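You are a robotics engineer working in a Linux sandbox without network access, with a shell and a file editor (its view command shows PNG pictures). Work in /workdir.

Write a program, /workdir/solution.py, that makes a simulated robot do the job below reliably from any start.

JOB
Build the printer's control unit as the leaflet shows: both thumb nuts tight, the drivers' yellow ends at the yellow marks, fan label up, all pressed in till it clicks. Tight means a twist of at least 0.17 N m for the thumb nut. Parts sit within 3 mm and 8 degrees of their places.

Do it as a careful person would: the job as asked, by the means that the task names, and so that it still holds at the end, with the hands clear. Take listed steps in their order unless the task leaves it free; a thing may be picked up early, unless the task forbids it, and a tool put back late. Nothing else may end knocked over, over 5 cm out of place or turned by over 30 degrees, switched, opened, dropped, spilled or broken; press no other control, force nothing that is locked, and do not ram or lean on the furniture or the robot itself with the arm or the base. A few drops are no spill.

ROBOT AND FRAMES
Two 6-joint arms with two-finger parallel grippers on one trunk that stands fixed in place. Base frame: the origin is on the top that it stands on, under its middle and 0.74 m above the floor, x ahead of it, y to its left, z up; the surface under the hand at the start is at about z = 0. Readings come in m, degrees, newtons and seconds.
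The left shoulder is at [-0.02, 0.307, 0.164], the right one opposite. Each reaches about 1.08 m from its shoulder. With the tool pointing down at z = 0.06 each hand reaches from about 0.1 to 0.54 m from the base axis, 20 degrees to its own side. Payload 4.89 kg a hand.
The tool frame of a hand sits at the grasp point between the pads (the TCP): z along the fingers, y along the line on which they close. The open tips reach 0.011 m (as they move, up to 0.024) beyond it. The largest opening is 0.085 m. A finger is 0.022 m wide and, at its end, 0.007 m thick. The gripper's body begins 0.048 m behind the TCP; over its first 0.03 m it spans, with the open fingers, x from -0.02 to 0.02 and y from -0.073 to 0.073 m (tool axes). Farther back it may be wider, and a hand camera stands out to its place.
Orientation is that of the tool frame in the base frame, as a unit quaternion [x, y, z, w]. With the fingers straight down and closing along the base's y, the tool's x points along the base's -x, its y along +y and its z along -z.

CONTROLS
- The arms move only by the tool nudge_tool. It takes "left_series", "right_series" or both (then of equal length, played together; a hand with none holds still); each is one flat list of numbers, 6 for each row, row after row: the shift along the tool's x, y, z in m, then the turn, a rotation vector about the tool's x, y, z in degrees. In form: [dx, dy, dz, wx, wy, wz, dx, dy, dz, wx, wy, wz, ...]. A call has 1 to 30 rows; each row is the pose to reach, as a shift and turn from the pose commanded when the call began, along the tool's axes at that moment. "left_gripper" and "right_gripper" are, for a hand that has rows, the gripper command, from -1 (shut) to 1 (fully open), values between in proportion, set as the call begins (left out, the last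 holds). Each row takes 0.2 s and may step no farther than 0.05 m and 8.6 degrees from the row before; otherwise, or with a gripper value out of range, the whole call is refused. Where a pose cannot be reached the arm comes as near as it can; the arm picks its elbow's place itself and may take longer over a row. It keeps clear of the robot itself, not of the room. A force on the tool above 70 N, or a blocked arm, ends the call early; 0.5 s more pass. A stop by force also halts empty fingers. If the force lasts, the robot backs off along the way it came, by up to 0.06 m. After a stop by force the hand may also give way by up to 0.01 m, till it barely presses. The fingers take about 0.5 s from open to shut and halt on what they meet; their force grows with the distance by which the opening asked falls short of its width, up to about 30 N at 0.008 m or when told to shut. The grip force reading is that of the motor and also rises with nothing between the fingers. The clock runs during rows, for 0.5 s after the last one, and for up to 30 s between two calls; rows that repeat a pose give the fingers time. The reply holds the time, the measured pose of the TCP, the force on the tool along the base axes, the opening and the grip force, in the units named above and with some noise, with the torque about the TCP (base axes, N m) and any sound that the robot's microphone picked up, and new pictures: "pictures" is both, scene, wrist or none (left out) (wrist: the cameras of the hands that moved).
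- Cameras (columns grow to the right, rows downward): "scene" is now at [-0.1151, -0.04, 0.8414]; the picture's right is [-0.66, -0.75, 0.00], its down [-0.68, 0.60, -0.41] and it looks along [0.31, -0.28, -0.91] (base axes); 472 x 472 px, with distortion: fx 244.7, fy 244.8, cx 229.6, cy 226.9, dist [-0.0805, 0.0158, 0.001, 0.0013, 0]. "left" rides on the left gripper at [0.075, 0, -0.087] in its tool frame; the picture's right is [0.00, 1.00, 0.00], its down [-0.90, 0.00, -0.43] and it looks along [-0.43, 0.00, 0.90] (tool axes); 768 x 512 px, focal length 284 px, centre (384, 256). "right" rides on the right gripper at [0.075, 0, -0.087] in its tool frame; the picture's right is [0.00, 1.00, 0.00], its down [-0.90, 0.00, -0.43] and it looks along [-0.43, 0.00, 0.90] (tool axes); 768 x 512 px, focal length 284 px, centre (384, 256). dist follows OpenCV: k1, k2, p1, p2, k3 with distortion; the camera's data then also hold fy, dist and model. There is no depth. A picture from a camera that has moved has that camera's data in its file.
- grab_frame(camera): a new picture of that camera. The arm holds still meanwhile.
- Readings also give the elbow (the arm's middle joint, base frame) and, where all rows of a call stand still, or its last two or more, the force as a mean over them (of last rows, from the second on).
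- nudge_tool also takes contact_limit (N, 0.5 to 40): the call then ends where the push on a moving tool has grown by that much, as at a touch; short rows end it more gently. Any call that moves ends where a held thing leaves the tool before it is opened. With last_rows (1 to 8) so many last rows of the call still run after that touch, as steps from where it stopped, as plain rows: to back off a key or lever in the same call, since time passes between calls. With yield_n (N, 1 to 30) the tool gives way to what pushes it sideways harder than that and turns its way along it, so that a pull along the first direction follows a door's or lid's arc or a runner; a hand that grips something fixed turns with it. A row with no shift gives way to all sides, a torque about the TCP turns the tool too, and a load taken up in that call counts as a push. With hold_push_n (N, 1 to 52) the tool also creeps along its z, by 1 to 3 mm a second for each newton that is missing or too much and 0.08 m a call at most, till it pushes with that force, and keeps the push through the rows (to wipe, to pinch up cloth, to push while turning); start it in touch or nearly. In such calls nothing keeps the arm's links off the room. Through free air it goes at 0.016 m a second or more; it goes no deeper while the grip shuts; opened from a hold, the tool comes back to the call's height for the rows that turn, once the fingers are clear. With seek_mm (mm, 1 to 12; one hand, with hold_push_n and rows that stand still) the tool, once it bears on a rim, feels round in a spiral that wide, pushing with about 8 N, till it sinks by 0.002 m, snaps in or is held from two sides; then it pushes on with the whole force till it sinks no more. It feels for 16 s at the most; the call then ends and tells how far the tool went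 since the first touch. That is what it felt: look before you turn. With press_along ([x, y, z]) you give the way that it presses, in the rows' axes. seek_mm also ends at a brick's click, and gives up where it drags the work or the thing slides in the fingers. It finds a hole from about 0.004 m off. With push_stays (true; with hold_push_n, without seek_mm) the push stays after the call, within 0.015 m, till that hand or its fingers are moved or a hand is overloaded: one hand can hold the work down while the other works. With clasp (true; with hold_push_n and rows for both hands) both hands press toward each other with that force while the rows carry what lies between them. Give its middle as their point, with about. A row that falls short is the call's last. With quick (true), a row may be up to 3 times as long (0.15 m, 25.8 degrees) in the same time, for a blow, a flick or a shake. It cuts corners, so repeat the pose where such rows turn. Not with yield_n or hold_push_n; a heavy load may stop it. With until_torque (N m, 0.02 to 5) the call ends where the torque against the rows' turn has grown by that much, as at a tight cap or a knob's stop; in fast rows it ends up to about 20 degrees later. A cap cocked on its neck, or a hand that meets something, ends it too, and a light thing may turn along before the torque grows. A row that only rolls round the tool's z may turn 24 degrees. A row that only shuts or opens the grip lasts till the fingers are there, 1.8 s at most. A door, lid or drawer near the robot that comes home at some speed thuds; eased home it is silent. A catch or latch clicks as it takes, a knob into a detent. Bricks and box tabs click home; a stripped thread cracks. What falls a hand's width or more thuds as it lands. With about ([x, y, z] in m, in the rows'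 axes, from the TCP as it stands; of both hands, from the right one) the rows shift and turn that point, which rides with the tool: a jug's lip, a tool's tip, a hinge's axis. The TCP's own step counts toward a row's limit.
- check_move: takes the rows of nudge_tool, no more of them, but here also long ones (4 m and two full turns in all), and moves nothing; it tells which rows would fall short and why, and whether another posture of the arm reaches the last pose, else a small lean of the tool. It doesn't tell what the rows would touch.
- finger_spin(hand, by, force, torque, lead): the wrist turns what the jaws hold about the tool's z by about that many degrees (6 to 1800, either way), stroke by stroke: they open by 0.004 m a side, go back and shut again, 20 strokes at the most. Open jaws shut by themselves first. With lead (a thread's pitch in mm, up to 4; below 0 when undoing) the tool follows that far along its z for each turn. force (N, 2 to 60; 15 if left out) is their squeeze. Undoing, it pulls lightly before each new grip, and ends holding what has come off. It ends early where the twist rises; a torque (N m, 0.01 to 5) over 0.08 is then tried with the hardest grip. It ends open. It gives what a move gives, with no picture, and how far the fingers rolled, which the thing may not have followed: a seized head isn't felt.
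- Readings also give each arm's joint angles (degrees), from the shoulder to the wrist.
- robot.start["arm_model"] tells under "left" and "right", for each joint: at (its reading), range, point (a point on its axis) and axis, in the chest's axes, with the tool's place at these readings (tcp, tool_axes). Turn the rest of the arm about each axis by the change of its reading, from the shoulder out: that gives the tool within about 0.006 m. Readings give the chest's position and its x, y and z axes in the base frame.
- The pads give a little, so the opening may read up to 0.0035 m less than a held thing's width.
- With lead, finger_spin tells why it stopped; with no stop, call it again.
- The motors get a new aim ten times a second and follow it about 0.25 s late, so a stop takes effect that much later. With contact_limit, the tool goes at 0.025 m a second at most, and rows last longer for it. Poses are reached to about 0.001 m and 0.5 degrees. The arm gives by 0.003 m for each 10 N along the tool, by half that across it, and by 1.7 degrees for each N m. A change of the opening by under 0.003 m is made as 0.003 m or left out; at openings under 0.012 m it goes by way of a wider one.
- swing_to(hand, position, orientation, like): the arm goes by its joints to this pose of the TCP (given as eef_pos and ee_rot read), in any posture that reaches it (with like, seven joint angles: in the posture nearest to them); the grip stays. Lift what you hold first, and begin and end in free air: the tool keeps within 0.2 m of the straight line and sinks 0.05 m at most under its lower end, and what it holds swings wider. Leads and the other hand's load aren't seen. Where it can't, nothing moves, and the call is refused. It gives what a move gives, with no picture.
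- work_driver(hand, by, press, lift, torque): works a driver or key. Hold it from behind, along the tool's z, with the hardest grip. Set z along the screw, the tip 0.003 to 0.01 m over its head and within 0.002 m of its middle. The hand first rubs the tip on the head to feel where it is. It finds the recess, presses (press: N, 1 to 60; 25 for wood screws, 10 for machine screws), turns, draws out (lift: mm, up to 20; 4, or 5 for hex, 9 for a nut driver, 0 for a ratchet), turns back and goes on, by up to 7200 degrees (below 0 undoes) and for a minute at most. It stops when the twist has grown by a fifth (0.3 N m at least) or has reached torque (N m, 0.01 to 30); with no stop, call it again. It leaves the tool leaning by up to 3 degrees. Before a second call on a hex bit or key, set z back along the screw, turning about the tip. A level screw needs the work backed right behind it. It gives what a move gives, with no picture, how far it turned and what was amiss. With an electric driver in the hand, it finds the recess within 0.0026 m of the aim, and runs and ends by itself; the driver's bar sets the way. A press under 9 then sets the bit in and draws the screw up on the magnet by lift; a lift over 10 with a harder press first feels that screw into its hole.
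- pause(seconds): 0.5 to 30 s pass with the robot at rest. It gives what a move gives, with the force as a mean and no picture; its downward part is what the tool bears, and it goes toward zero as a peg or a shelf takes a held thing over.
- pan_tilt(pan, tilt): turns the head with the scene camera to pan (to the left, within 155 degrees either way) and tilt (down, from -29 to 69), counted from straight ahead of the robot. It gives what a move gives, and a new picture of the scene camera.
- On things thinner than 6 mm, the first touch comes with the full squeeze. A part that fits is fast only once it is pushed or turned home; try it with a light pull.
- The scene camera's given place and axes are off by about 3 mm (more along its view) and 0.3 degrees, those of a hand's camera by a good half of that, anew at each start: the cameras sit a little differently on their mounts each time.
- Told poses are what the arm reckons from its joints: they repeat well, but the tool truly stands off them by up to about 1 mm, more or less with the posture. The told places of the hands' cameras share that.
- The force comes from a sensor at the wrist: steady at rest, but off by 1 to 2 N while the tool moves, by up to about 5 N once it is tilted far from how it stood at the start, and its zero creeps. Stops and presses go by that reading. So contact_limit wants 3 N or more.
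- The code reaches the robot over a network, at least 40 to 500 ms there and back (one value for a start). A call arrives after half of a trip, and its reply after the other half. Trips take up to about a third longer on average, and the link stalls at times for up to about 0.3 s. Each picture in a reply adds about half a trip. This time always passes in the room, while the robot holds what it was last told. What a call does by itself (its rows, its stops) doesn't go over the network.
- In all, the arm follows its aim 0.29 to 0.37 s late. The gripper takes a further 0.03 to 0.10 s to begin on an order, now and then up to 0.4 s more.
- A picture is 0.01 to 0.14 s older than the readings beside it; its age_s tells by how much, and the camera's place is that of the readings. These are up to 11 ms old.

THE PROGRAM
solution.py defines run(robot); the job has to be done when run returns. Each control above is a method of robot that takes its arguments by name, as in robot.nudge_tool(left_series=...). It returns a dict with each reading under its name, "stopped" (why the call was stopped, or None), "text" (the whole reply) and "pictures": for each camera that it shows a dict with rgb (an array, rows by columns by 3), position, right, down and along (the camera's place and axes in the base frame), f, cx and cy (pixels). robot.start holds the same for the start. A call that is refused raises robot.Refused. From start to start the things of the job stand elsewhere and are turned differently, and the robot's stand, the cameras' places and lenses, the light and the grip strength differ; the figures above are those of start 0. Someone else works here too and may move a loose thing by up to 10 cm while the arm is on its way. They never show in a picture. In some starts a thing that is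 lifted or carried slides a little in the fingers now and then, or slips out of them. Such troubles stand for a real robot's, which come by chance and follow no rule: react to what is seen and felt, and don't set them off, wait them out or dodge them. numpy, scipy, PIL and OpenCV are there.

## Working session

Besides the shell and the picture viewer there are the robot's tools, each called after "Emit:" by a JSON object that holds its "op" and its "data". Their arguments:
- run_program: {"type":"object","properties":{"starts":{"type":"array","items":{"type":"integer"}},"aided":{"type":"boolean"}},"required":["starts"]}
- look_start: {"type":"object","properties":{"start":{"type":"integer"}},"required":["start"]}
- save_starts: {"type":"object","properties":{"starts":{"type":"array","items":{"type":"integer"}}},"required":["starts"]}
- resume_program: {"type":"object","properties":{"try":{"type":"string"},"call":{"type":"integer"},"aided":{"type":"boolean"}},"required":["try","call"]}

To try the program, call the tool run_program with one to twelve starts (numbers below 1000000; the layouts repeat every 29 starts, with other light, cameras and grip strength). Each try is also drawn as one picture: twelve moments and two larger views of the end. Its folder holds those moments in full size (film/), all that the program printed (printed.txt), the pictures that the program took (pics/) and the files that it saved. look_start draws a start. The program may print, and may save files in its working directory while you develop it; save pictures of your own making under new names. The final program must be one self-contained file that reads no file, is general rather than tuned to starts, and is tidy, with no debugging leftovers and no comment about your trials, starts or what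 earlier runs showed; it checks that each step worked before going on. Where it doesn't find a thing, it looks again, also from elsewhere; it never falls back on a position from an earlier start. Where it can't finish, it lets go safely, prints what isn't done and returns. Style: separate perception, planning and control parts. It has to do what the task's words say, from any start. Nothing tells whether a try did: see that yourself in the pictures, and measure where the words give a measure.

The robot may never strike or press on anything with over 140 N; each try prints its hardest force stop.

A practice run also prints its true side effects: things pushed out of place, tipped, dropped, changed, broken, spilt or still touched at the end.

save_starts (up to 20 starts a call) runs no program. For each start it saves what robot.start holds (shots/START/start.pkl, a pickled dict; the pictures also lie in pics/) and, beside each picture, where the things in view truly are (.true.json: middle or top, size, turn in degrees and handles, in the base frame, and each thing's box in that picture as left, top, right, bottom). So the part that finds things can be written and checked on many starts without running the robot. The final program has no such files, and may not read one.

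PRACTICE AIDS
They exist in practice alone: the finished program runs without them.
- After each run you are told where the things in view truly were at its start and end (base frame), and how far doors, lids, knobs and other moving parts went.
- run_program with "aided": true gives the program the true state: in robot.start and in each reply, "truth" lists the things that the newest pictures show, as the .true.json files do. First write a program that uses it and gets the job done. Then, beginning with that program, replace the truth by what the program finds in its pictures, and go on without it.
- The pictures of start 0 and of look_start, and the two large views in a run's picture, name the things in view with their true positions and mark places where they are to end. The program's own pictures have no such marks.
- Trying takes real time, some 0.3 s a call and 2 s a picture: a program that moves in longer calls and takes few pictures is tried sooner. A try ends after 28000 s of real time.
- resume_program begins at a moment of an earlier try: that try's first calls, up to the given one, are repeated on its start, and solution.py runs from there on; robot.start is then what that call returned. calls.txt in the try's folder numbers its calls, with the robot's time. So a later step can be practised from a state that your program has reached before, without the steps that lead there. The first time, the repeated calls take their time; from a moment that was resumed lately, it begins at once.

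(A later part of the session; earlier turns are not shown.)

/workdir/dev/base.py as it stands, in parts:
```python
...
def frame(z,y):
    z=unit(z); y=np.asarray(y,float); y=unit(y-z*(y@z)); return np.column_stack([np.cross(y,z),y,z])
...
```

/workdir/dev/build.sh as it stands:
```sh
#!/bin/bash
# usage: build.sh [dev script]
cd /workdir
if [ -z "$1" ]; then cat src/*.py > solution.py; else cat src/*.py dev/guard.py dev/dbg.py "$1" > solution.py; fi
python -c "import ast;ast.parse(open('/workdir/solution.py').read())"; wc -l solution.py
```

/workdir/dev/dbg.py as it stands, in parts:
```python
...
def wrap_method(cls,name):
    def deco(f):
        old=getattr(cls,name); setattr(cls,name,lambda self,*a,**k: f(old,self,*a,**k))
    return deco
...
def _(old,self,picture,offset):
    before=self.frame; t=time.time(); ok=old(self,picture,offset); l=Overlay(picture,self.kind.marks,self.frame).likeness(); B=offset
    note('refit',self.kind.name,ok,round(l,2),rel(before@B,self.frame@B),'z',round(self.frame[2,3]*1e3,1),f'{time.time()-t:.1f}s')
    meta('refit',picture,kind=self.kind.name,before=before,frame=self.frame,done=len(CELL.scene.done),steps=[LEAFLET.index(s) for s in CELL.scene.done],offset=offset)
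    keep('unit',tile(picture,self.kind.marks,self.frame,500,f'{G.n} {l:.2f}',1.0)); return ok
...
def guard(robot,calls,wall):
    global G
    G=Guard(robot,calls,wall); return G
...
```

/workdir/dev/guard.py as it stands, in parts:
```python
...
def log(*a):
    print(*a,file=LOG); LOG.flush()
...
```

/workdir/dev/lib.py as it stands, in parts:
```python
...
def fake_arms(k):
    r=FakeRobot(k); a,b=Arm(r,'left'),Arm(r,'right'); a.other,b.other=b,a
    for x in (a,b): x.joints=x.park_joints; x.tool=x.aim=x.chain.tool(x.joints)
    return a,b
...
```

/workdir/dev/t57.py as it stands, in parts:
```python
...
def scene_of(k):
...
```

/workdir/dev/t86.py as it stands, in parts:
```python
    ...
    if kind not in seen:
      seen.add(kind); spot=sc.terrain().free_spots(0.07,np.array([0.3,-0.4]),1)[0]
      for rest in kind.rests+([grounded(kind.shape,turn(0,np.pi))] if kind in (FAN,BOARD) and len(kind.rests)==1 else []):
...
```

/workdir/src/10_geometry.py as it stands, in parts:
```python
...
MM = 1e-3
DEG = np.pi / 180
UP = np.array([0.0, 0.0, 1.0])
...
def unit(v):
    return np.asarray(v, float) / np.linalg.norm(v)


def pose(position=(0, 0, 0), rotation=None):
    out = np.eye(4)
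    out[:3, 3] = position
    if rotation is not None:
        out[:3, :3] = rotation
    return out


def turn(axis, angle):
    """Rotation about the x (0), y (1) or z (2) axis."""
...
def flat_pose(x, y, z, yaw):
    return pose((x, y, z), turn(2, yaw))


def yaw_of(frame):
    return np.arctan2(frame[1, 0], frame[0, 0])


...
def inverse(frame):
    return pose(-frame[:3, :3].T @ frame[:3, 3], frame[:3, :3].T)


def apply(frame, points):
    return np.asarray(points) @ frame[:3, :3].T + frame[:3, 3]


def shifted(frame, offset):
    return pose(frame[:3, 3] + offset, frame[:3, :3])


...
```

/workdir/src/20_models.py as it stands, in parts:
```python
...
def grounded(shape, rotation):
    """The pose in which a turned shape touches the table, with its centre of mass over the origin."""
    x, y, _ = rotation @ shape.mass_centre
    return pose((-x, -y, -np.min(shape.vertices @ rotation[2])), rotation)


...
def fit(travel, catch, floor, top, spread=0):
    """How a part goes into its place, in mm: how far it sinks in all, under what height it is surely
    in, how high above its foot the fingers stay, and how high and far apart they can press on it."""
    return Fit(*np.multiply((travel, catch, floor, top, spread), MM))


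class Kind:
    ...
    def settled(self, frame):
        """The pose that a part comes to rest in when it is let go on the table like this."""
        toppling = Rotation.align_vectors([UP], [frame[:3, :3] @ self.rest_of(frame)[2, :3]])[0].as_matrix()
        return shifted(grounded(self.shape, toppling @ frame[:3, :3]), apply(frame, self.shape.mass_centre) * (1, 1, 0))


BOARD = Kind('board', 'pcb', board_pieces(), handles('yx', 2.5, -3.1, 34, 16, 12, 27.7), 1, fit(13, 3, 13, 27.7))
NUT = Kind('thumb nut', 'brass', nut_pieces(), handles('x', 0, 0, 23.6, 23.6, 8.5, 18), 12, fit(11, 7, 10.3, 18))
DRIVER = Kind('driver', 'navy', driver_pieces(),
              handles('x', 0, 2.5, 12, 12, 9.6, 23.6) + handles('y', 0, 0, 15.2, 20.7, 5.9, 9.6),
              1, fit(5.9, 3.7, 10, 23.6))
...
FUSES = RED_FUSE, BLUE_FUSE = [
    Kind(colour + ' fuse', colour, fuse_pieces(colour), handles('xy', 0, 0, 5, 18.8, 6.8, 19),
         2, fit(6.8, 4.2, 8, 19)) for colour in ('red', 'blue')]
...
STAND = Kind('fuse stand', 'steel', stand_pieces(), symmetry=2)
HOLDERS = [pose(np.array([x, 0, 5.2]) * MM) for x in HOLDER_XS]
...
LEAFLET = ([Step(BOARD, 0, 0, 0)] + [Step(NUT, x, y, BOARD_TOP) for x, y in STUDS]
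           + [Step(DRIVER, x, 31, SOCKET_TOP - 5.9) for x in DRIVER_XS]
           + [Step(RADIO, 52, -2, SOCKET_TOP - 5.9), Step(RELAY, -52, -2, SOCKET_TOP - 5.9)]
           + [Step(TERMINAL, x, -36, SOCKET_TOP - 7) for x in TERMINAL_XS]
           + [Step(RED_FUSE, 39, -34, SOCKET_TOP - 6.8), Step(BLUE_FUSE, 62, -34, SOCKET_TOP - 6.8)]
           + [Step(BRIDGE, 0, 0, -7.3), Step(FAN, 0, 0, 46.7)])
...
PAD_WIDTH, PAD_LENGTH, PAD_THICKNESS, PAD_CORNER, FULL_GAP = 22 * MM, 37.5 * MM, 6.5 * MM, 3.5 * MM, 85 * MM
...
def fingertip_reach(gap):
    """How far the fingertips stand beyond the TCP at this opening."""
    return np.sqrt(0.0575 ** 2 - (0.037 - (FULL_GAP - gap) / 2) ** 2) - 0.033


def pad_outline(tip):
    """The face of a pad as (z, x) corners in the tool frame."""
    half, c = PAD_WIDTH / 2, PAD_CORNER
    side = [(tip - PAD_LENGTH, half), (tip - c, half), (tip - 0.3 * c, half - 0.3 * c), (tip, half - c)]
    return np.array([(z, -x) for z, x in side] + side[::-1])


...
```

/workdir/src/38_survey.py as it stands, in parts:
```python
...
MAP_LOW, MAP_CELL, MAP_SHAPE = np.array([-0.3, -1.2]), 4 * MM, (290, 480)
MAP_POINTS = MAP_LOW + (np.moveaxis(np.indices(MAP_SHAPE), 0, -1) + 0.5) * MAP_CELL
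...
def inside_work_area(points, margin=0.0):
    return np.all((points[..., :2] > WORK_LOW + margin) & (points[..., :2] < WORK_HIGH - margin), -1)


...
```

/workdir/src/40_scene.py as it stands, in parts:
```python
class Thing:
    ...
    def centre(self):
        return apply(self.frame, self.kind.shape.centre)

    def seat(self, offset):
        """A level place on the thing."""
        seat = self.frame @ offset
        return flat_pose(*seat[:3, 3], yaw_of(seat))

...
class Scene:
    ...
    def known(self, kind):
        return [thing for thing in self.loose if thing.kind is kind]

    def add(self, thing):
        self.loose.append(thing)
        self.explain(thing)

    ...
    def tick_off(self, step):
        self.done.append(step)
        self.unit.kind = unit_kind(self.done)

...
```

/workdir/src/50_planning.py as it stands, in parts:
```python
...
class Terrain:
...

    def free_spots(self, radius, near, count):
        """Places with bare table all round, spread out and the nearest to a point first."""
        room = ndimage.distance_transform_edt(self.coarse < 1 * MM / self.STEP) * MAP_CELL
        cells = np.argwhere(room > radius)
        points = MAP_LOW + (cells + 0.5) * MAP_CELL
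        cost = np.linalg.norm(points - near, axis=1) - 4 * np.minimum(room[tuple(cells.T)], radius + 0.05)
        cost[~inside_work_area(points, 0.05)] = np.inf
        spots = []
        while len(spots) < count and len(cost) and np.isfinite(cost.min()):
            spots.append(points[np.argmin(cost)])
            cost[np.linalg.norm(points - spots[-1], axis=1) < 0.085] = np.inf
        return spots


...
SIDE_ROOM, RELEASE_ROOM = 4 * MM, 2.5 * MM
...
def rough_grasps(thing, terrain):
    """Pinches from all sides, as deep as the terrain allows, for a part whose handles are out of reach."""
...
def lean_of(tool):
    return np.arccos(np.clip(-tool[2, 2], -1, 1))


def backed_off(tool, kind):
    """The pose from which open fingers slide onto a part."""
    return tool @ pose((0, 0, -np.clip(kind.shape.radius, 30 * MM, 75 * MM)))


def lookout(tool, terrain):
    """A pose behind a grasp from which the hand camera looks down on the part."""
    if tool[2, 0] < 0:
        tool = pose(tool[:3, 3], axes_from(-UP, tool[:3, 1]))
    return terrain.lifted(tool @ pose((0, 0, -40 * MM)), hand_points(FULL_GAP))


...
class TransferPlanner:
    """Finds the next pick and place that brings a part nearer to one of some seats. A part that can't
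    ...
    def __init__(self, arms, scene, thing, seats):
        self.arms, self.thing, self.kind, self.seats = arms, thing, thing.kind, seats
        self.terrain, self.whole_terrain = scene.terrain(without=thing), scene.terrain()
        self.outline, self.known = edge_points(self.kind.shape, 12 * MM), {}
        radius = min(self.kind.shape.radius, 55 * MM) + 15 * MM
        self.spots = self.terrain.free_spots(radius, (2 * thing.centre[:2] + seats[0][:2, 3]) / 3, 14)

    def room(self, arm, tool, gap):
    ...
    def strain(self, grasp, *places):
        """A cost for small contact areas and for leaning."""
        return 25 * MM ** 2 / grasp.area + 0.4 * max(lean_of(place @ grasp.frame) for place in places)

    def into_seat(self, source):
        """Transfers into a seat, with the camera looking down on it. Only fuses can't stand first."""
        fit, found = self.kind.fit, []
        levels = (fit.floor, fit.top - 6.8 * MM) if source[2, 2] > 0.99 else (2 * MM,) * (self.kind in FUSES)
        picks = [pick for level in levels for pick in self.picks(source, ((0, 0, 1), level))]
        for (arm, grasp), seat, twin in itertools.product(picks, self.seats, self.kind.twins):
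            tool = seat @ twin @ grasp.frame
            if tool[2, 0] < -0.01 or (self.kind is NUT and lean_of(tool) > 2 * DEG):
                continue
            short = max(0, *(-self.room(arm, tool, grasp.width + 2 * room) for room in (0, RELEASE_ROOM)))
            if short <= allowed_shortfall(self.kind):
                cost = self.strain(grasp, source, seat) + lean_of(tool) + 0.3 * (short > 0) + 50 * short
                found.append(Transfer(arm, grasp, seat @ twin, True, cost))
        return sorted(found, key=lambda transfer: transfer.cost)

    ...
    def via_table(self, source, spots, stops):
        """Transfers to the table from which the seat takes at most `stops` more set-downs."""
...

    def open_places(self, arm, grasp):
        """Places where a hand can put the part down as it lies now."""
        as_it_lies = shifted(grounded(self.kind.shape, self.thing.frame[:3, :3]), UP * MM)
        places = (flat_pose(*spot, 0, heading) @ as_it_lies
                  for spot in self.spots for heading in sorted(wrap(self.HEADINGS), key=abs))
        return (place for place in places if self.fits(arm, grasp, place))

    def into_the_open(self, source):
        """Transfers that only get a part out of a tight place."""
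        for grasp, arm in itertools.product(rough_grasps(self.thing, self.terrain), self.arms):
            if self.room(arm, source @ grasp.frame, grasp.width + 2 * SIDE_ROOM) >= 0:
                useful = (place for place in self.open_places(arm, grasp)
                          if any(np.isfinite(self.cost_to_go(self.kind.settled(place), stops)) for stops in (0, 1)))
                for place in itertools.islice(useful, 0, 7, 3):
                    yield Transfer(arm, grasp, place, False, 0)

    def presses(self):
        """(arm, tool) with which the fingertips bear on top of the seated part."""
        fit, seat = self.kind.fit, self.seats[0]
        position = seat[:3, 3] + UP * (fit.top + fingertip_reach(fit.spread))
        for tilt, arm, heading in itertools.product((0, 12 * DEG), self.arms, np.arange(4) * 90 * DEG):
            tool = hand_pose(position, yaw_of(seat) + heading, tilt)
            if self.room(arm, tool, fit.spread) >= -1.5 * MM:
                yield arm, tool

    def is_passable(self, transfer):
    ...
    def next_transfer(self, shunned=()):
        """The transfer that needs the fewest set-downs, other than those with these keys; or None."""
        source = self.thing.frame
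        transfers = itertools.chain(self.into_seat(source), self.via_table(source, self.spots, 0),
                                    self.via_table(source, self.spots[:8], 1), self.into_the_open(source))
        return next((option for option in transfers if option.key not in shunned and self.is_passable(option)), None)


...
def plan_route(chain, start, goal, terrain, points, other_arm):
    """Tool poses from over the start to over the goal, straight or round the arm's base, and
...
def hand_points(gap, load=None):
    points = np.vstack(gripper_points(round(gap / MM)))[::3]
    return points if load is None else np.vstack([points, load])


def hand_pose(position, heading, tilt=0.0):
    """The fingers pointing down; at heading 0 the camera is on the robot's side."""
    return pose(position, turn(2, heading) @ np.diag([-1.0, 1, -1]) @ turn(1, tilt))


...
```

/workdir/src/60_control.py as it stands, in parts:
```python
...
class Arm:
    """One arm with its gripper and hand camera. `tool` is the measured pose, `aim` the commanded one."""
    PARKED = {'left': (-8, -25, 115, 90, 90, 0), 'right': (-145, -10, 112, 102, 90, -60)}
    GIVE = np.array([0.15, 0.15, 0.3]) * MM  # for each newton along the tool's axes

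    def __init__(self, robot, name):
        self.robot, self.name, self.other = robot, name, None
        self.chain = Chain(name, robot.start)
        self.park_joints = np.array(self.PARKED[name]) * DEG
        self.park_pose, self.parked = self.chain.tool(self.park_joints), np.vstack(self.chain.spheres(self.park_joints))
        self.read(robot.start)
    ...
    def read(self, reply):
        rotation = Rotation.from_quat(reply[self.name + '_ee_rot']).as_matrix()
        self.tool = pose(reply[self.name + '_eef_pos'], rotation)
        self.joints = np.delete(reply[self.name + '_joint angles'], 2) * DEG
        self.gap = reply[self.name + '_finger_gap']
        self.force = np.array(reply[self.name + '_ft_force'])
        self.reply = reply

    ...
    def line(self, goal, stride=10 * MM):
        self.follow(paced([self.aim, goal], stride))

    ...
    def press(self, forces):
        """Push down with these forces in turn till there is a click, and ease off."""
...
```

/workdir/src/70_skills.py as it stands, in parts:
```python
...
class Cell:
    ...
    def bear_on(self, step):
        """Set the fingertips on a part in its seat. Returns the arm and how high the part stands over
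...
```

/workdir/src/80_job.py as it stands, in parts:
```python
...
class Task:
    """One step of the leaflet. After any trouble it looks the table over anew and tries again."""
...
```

```bash
cd /workdir && cat > dev/t90.py <<'E'
import sys; CASES=[tuple(map(int,a.split(':'))) for a in sys.argv[1:]]; sys.argv[1:]=['x']
exec(open('/workdir/dev/t57.py').read())
def upto(K,I):
    sc=scene_of(K); arms=fake_arms(K)
    for i,step in enumerate(LEAFLET):
        ths=[t for t in sc.loose if t.kind is step.kind]
        if i==I: return sc,arms,ths[0],step
        if ths: sc.loose.remove(ths[0])
        sc.tick_off(step)
def legs(P,transfer):
    arm, grasp, terrain = transfer.arm, transfer.grasp, P.whole_terrain
    pick, place = P.thing.frame @ grasp.frame, transfer.target @ grasp.frame
    view, empty = lookout(pick, terrain), hand_points(FULL_GAP)
    L = ((backed_off(place, P.kind), arm.park_pose, empty), (arm.aim, view, empty),(view, backed_off(pick, P.kind), hand_points(grasp.width + 2 * SIDE_ROOM)),(pick, place, hand_points(grasp.width, apply(inverse(grasp.frame), P.outline))))
    return arm.name[0]+''.join(str(int(bool(plan_route(arm.chain, a, b, terrain, p, arm.other.parked)))) for a,b,p in L)
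for K,I in CASES:
    sc,arms,th,step=upto(K,I); kind=th.kind; print('==',K,I,kind.name)
    for j in range(4):
        seats=[sc.known(STAND)[0].seat(h) for h in HOLDERS] if kind in FUSES else [sc.unit.seat(step.seat)]
        P=TransferPlanner(arms,sc,th,seats); s=th.frame; print(' at',th.centre,s[2,:3],round(yaw_of(s)/DEG),'spots',np.round(P.spots[:4],2).tolist())
        for name,g in (('seat',P.into_seat(s)),('t0',P.via_table(s,P.spots,0)),('t1',P.via_table(s,P.spots[:8],1)),('open',P.into_the_open(s))):
            c=Counter(legs(P,t) for t in itertools.islice(g,12)); print('   ',name,dict(c),flush=True)
            if any(k.endswith('1111') for k in c): break
        tr=P.next_transfer()
        if tr is None or tr.final: break
        th.frame=kind.settled(tr.target)
E
python dev/t90.py 0:11 2:13 14:3
```

```text
== 0 11 terminal block
 at [ 0.392 -0.679  0.006] [0. 1. 0.] 53 spots [[0.35, -0.72], [0.27, -0.72], [0.16, -0.59], [0.18, -0.7]]
    seat {}
    t0 {}
    t1 {}
    open {}
== 2 13 red fuse
 at [ 0.081 -0.54   0.003] [1. 0. 0.] 90 spots [[0.15, -0.55], [0.19, -0.47], [0.19, -0.34], [0.07, -0.57]]
    seat {'r1001': 12}
    t0 {'r1001': 12}
    t1 {'r1001': 12}
    open {}
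== 14 3 driver
 at [ 0.288 -0.637  0.007] [ 0.994  0.    -0.114] 3 spots [[0.18, -0.54], [0.31, -0.66], [0.09, -0.59], [0.35, -0.76]]
    seat {}
    t0 {}
    t1 {'r1111': 12}
 at [ 0.178 -0.542  0.007] [ 0.993 -0.    -0.119] -30 spots [[0.18, -0.54], [0.2, -0.46], [0.09, -0.59], [0.17, -0.29]]
    seat {}
    t0 {'r1001': 12}
    t1 {'r1001': 10, 'r1111': 2}
 at [ 0.178 -0.542  0.007] [ 0.993 -0.    -0.119] -30 spots [[0.18, -0.54], [0.2, -0.46], [0.09, -0.59], [0.17, -0.29]]
    seat {}
    t0 {'r1001': 12}
    t1 {'r1001': 10, 'r1111': 2}
 at [ 0.178 -0.542  0.007] [ 0.993 -0.    -0.119] -30 spots [[0.18, -0.54], [0.2, -0.46], [0.09, -0.59], [0.17, -0.29]]
    seat {}
    t0 {'r1001': 12}
    t1 {'r1001': 10, 'r1111': 2}
```

```bash
cd /workdir && python - <<'E'
def sub(path,a,b):
    s=open(path).read(); assert s.count(a)==1,(path,a,s.count(a)); open(path,'w').write(s.replace(a,b))
P='src/50_planning.py'
sub(P,'''    def free_spots(self, radius, near, count):
        """Places with bare table all round, spread out and the nearest to a point first."""
        room = ndimage.distance_transform_edt(self.coarse < 1 * MM / self.STEP) * MAP_CELL
        cells = np.argwhere(room > radius)
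        points = MAP_LOW + (cells + 0.5) * MAP_CELL
        cost = np.linalg.norm(points - near, axis=1) - 4 * np.minimum(room[tuple(cells.T)], radius + 0.05)
        cost[~inside_work_area(points, 0.05)] = np.inf
        spots = []
        while len(spots) < count and len(cost) and np.isfinite(cost.min()):
            spots.append(points[np.argmin(cost)])
            cost[np.linalg.norm(points - spots[-1], axis=1) < 0.085] = np.inf
        return spots
''','''    def free_spots(self, radius, wishes, arm_bases):
        """For each wished point in turn a place near it with bare table all round; they are spread
        out, and not close to the arms' bases."""
        room = ndimage.distance_transform_edt(self.coarse < 1 * MM / self.STEP) * MAP_CELL
        usable = (room > radius) & inside_work_area(MAP_POINTS, 0.05) & (MAP_POINTS[..., 0] > 0.08)
        for base in arm_bases:
            usable &= np.linalg.norm(MAP_POINTS - base[:2], axis=2) > 0.23
        points, bonus, spots = MAP_POINTS[usable], 4 * np.minimum(room[usable], radius + 0.05), []
        for wish in wishes:
            if len(points):
                spots.append(points[np.argmin(np.linalg.norm(points - wish, axis=1) - bonus)])
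                apart = np.linalg.norm(points - spots[-1], axis=1) > 0.085
                points, bonus = points[apart], bonus[apart]
        return spots
''')
sub(P,'''        self.spots = self.terrain.free_spots(radius, (2 * thing.centre[:2] + seats[0][:2, 3]) / 3, 14)
''','''        on_the_way, between_arms = (2 * thing.centre[:2] + seats[0][:2, 3]) / 3, (0.33, 0)
        self.spots = self.terrain.free_spots(radius, [on_the_way, on_the_way, between_arms] * 5, scene.arm_bases)
''')
sub(P,'''        levels = (fit.floor, fit.top - 6.8 * MM) if source[2, 2] > 0.99 else (2 * MM,) * (self.kind in FUSES)
        picks = [pick for level in levels for pick in self.picks(source, ((0, 0, 1), level))]
''','''        levels = (fit.floor, fit.top - 6.8 * MM) if source[2, 2] > 0.99 else (fit.floor, 2 * MM) * (self.kind in FUSES)
        picks = [pick for level in levels for pick in self.picks(source, ((0, 0, 1), level))]
''')
sub(P,'''            if tool[2, 0] < -0.01 or (self.kind is NUT and lean_of(tool) > 2 * DEG):
                continue
''','''            if tool[2, 0] < -0.4 or (self.kind is NUT and lean_of(tool) > 2 * DEG):
                continue
''')
sub(P,'''                cost = self.strain(grasp, source, seat) + lean_of(tool) + 0.3 * (short > 0) + 50 * short
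''','''                cost = (self.strain(grasp, source, seat) + lean_of(tool) + 4 * max(-tool[2, 0], 0)
                        + 0.3 * (short > 0) + 50 * short)
''')
sub(P,'''        """Transfers into a seat, with the camera looking down on it. Only fuses can't stand first."""''','''        """Transfers into a seat, best with the camera looking down on it. Only fuses can't stand first."""''')
sub(P,'''        for tilt, arm, heading in itertools.product((0, 12 * DEG), self.arms, np.arange(4) * 90 * DEG):
            tool = hand_pose(position, yaw_of(seat) + heading, tilt)
            if self.room(arm, tool, fit.spread) >= -1.5 * MM:
                yield arm, tool
''','''        for tilt, arm, heading in itertools.product((0, 12, -12, 25, -25, 35), self.arms, range(0, 360, 90)):
            tool = hand_pose(top, yaw_of(seat) + heading * DEG, tilt * DEG)
            pad = apply(tool, [(x, 0, z) for z, x in pad_outline(fingertip_reach(fit.spread))])
            tool = shifted(tool, top - pad[pad[:, 2] < pad[:, 2].min() + 0.1 * MM].mean(0))
            if self.room(arm, tool, fit.spread) >= -1.5 * MM:
                yield arm, tool
''')
sub(P,"        position = seat[:3, 3] + UP * (fit.top + fingertip_reach(fit.spread))\n","        top = seat[:3, 3] + UP * fit.top\n")
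sub(P,'''    def open_places(self, arm, grasp):
        """Places where a hand can put the part down as it lies now."""
        as_it_lies = shifted(grounded(self.kind.shape, self.thing.frame[:3, :3]), UP * MM)
        places = (flat_pose(*spot, 0, heading) @ as_it_lies
''','''    def open_places(self, arm, grasp, pitch=0):
        """Places where a hand can put the part down as it lies now, or pitched by some degrees."""
        rotation = (self.thing.frame @ grasp.frame)[:3, :3] @ turn(1, pitch * DEG) @ grasp.frame[:3, :3].T
        lying = shifted(grounded(self.kind.shape, rotation), UP * MM)
        places = (flat_pose(*spot, 0, heading) @ lying
''')
sub(P,'''        """Transfers that only get a part out of a tight place."""
        for grasp, arm in itertools.product(rough_grasps(self.thing, self.terrain), self.arms):
            if self.room(arm, source @ grasp.frame, grasp.width + 2 * SIDE_ROOM) >= 0:
                useful = (place for place in self.open_places(arm, grasp)
''','''        """Transfers that only get a part out of a tight place, or tip it out of an awkward pose."""
        for pitch, grasp, arm in itertools.product((0, 60, -60), rough_grasps(self.thing, self.terrain), self.arms):
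            if self.room(arm, source @ grasp.frame, grasp.width + 2 * SIDE_ROOM) >= 0:
                useful = (place for place in self.open_places(arm, grasp, pitch)
''')
sub('dev/t86.py',"free_spots(0.07,np.array([0.3,-0.4]),1)[0]","free_spots(0.07,[(0.3,-0.4)],BASES)[0]")
sub('src/60_control.py',"'right': (-145, -10, 112, 102, 90, -60)","'right': (-163, -10, 112, 102, 90, -60)")
E
(timeout 550 python dev/t86.py 5 2>&1 | grep -E 'driver|fuse' > /tmp/a0  & timeout 550 python dev/t57.py 0 10 14 22 23 25 2 19 4 > /tmp/a1 2>&1; wait); cat /tmp/a0 /tmp/a1
```

```text
driver [0. 0. 1.] firm r[0.0, 0.0, 1.0]a138  1s
driver [ 0.   -0.99 -0.12] firm r[0.0, -1.0, -0.1]a70 l[0.0, 0.0, 1.0]a42 l[0.0, 0.0, 1.0]a154  1s
driver [ 0.  0. -1.] firm r[1.0, 0.0, -0.1]a51 l[0.0, 0.0, 1.0]a23 l[0.0, 0.0, 1.0]a154  1s
driver [ 0.    0.81 -0.58] firm Rr[0.9, 0.4, -0.3]a296 l[0.0, 0.0, 1.0]a23 l[0.0, 0.0, 1.0]a154  11s
driver [-0.99  0.   -0.12] firm r[0.0, 0.0, 1.0]a26 r[0.0, 0.0, 1.0]a138  1s
driver [ 0.99  0.   -0.12] firm r[1.0, 0.0, -0.1]a51 l[0.0, 0.0, 1.0]a23 l[0.0, 0.0, 1.0]a154  1s
red fuse [0. 0. 1.]  r[0.0, 0.0, 1.0]a162 >l[0.0, 0.0, 1.0]a191  1s
red fuse [ 0.  0. -1.] firm r[0.0, 1.0, 0.0]a116 l[0.0, 0.0, 1.0]a102 >l[0.0, 0.0, 1.0]a191  1s
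red fuse [0. 1. 0.] firm r[0.0, 1.0, 0.0]a198 l[0.0, 0.0, 1.0]a102 >l[0.0, 0.0, 1.0]a191  2s
red fuse [1. 0. 0.] firm r[1.0, 0.0, 0.0]a37 l[0.0, 0.0, 1.0]a25 >l[0.0, 0.0, 1.0]a191  1s
blue fuse [0. 0. 1.]  r[0.0, 0.0, 1.0]a162 >l[0.0, 0.0, 1.0]a191  1s
blue fuse [ 0.  0. -1.] firm r[0.0, 1.0, 0.0]a116 l[0.0, 0.0, 1.0]a102 >l[0.0, 0.0, 1.0]a191  1s
blue fuse [0. 1. 0.] firm r[0.0, 1.0, 0.0]a198 l[0.0, 0.0, 1.0]a102 >l[0.0, 0.0, 1.0]a191  1s
blue fuse [1. 0. 0.] firm r[1.0, 0.0, 0.0]a37 l[0.0, 0.0, 1.0]a25 >l[0.0, 0.0, 1.0]a191  1s
0 l20 l r rr rr rr rrr rrr lr ll rr20 rrr20 rrr20 rr42>r20 Rrll42>r20 r r 22s
10 r r r rr rr rr rr rrr rr lr rr rr rrr Rrr56s2>r[21s] rr42>r rrr r 41s
14 r r r rrr r rr20 Rrrr rrr20 rrr!NOPRESS ll rrr rr20 rr20 ll42>l l42>r20 r r 14s
22 l20 l l rrr rr rr rr20 rrr20 ll lr rl rrr20 ll l49>l l49>l20 rr20 r 14s
23 r20 rl r rr rr rrr20 rrr rrr lr ll rr20 rrr35 rrr20 l42>r l42>r r r 20s
25 r20 rl r rr rr r r rr rr ll20 rr20 rr20 rrr r49>r l42>r rr r 16s
2 r20 rl r rr rr rr20 rr rr rr rr rr20 rr20 rr20 NONE(red fuse [ 0.081 -0.53 ] [1. 0. 0.]) r42>r rr r 25s
19 r NONE(thumb nut [ 0.428 -0.459] [0. 0. 1.])[147s] r rrr20 rr rr r rr rr rl20 rrr20 rr35 rr35 Rll42>r20 NONE(blue fuse [ 0.134 -0.519] [1. 0. 0.]) - r 158s
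4 l l l rrl35 rll35 rll35 rl rll rl ll20 rrr20 rl rl l42>l Rll56>l rr20 r35 20s
```

```bash
cd /workdir && cat > dev/x9.py <<'E'
_run=run
SEEN=set()
@wrap_method(Task,'secure')
def _(old,self):
    if self.is_fast and self.kind not in SEEN and self.kind not in (BOARD,NUT,DRIVER):
        SEEN.add(self.kind); arm,tool=self.cell.bear_on(self.step); arm.clicked=False
        if tool is not None: arm.press([36])
        arm.line(shifted(arm.aim,UP*0.02))
    return old(self)
Task.ATTEMPTS=4
ALL=list(LEAFLET)
def run(robot):
    global LEAFLET
    cv2.setNumThreads(1)
    LEAFLET=[s for i,s in enumerate(ALL) if i not in (1,2,4,6)]
    try: _run(guard(robot,900,2000))
    except SystemError: print('guard')
    except Exception: log(traceback.format_exc()); print(traceback.format_exc()[-300:])
E
sed -i 's/steps=\[LEAFLET.index(s)/steps=[ALL.index(s)/' dev/dbg.py; dev/build.sh dev/x9.py
```

```text
2339 solution.py
```

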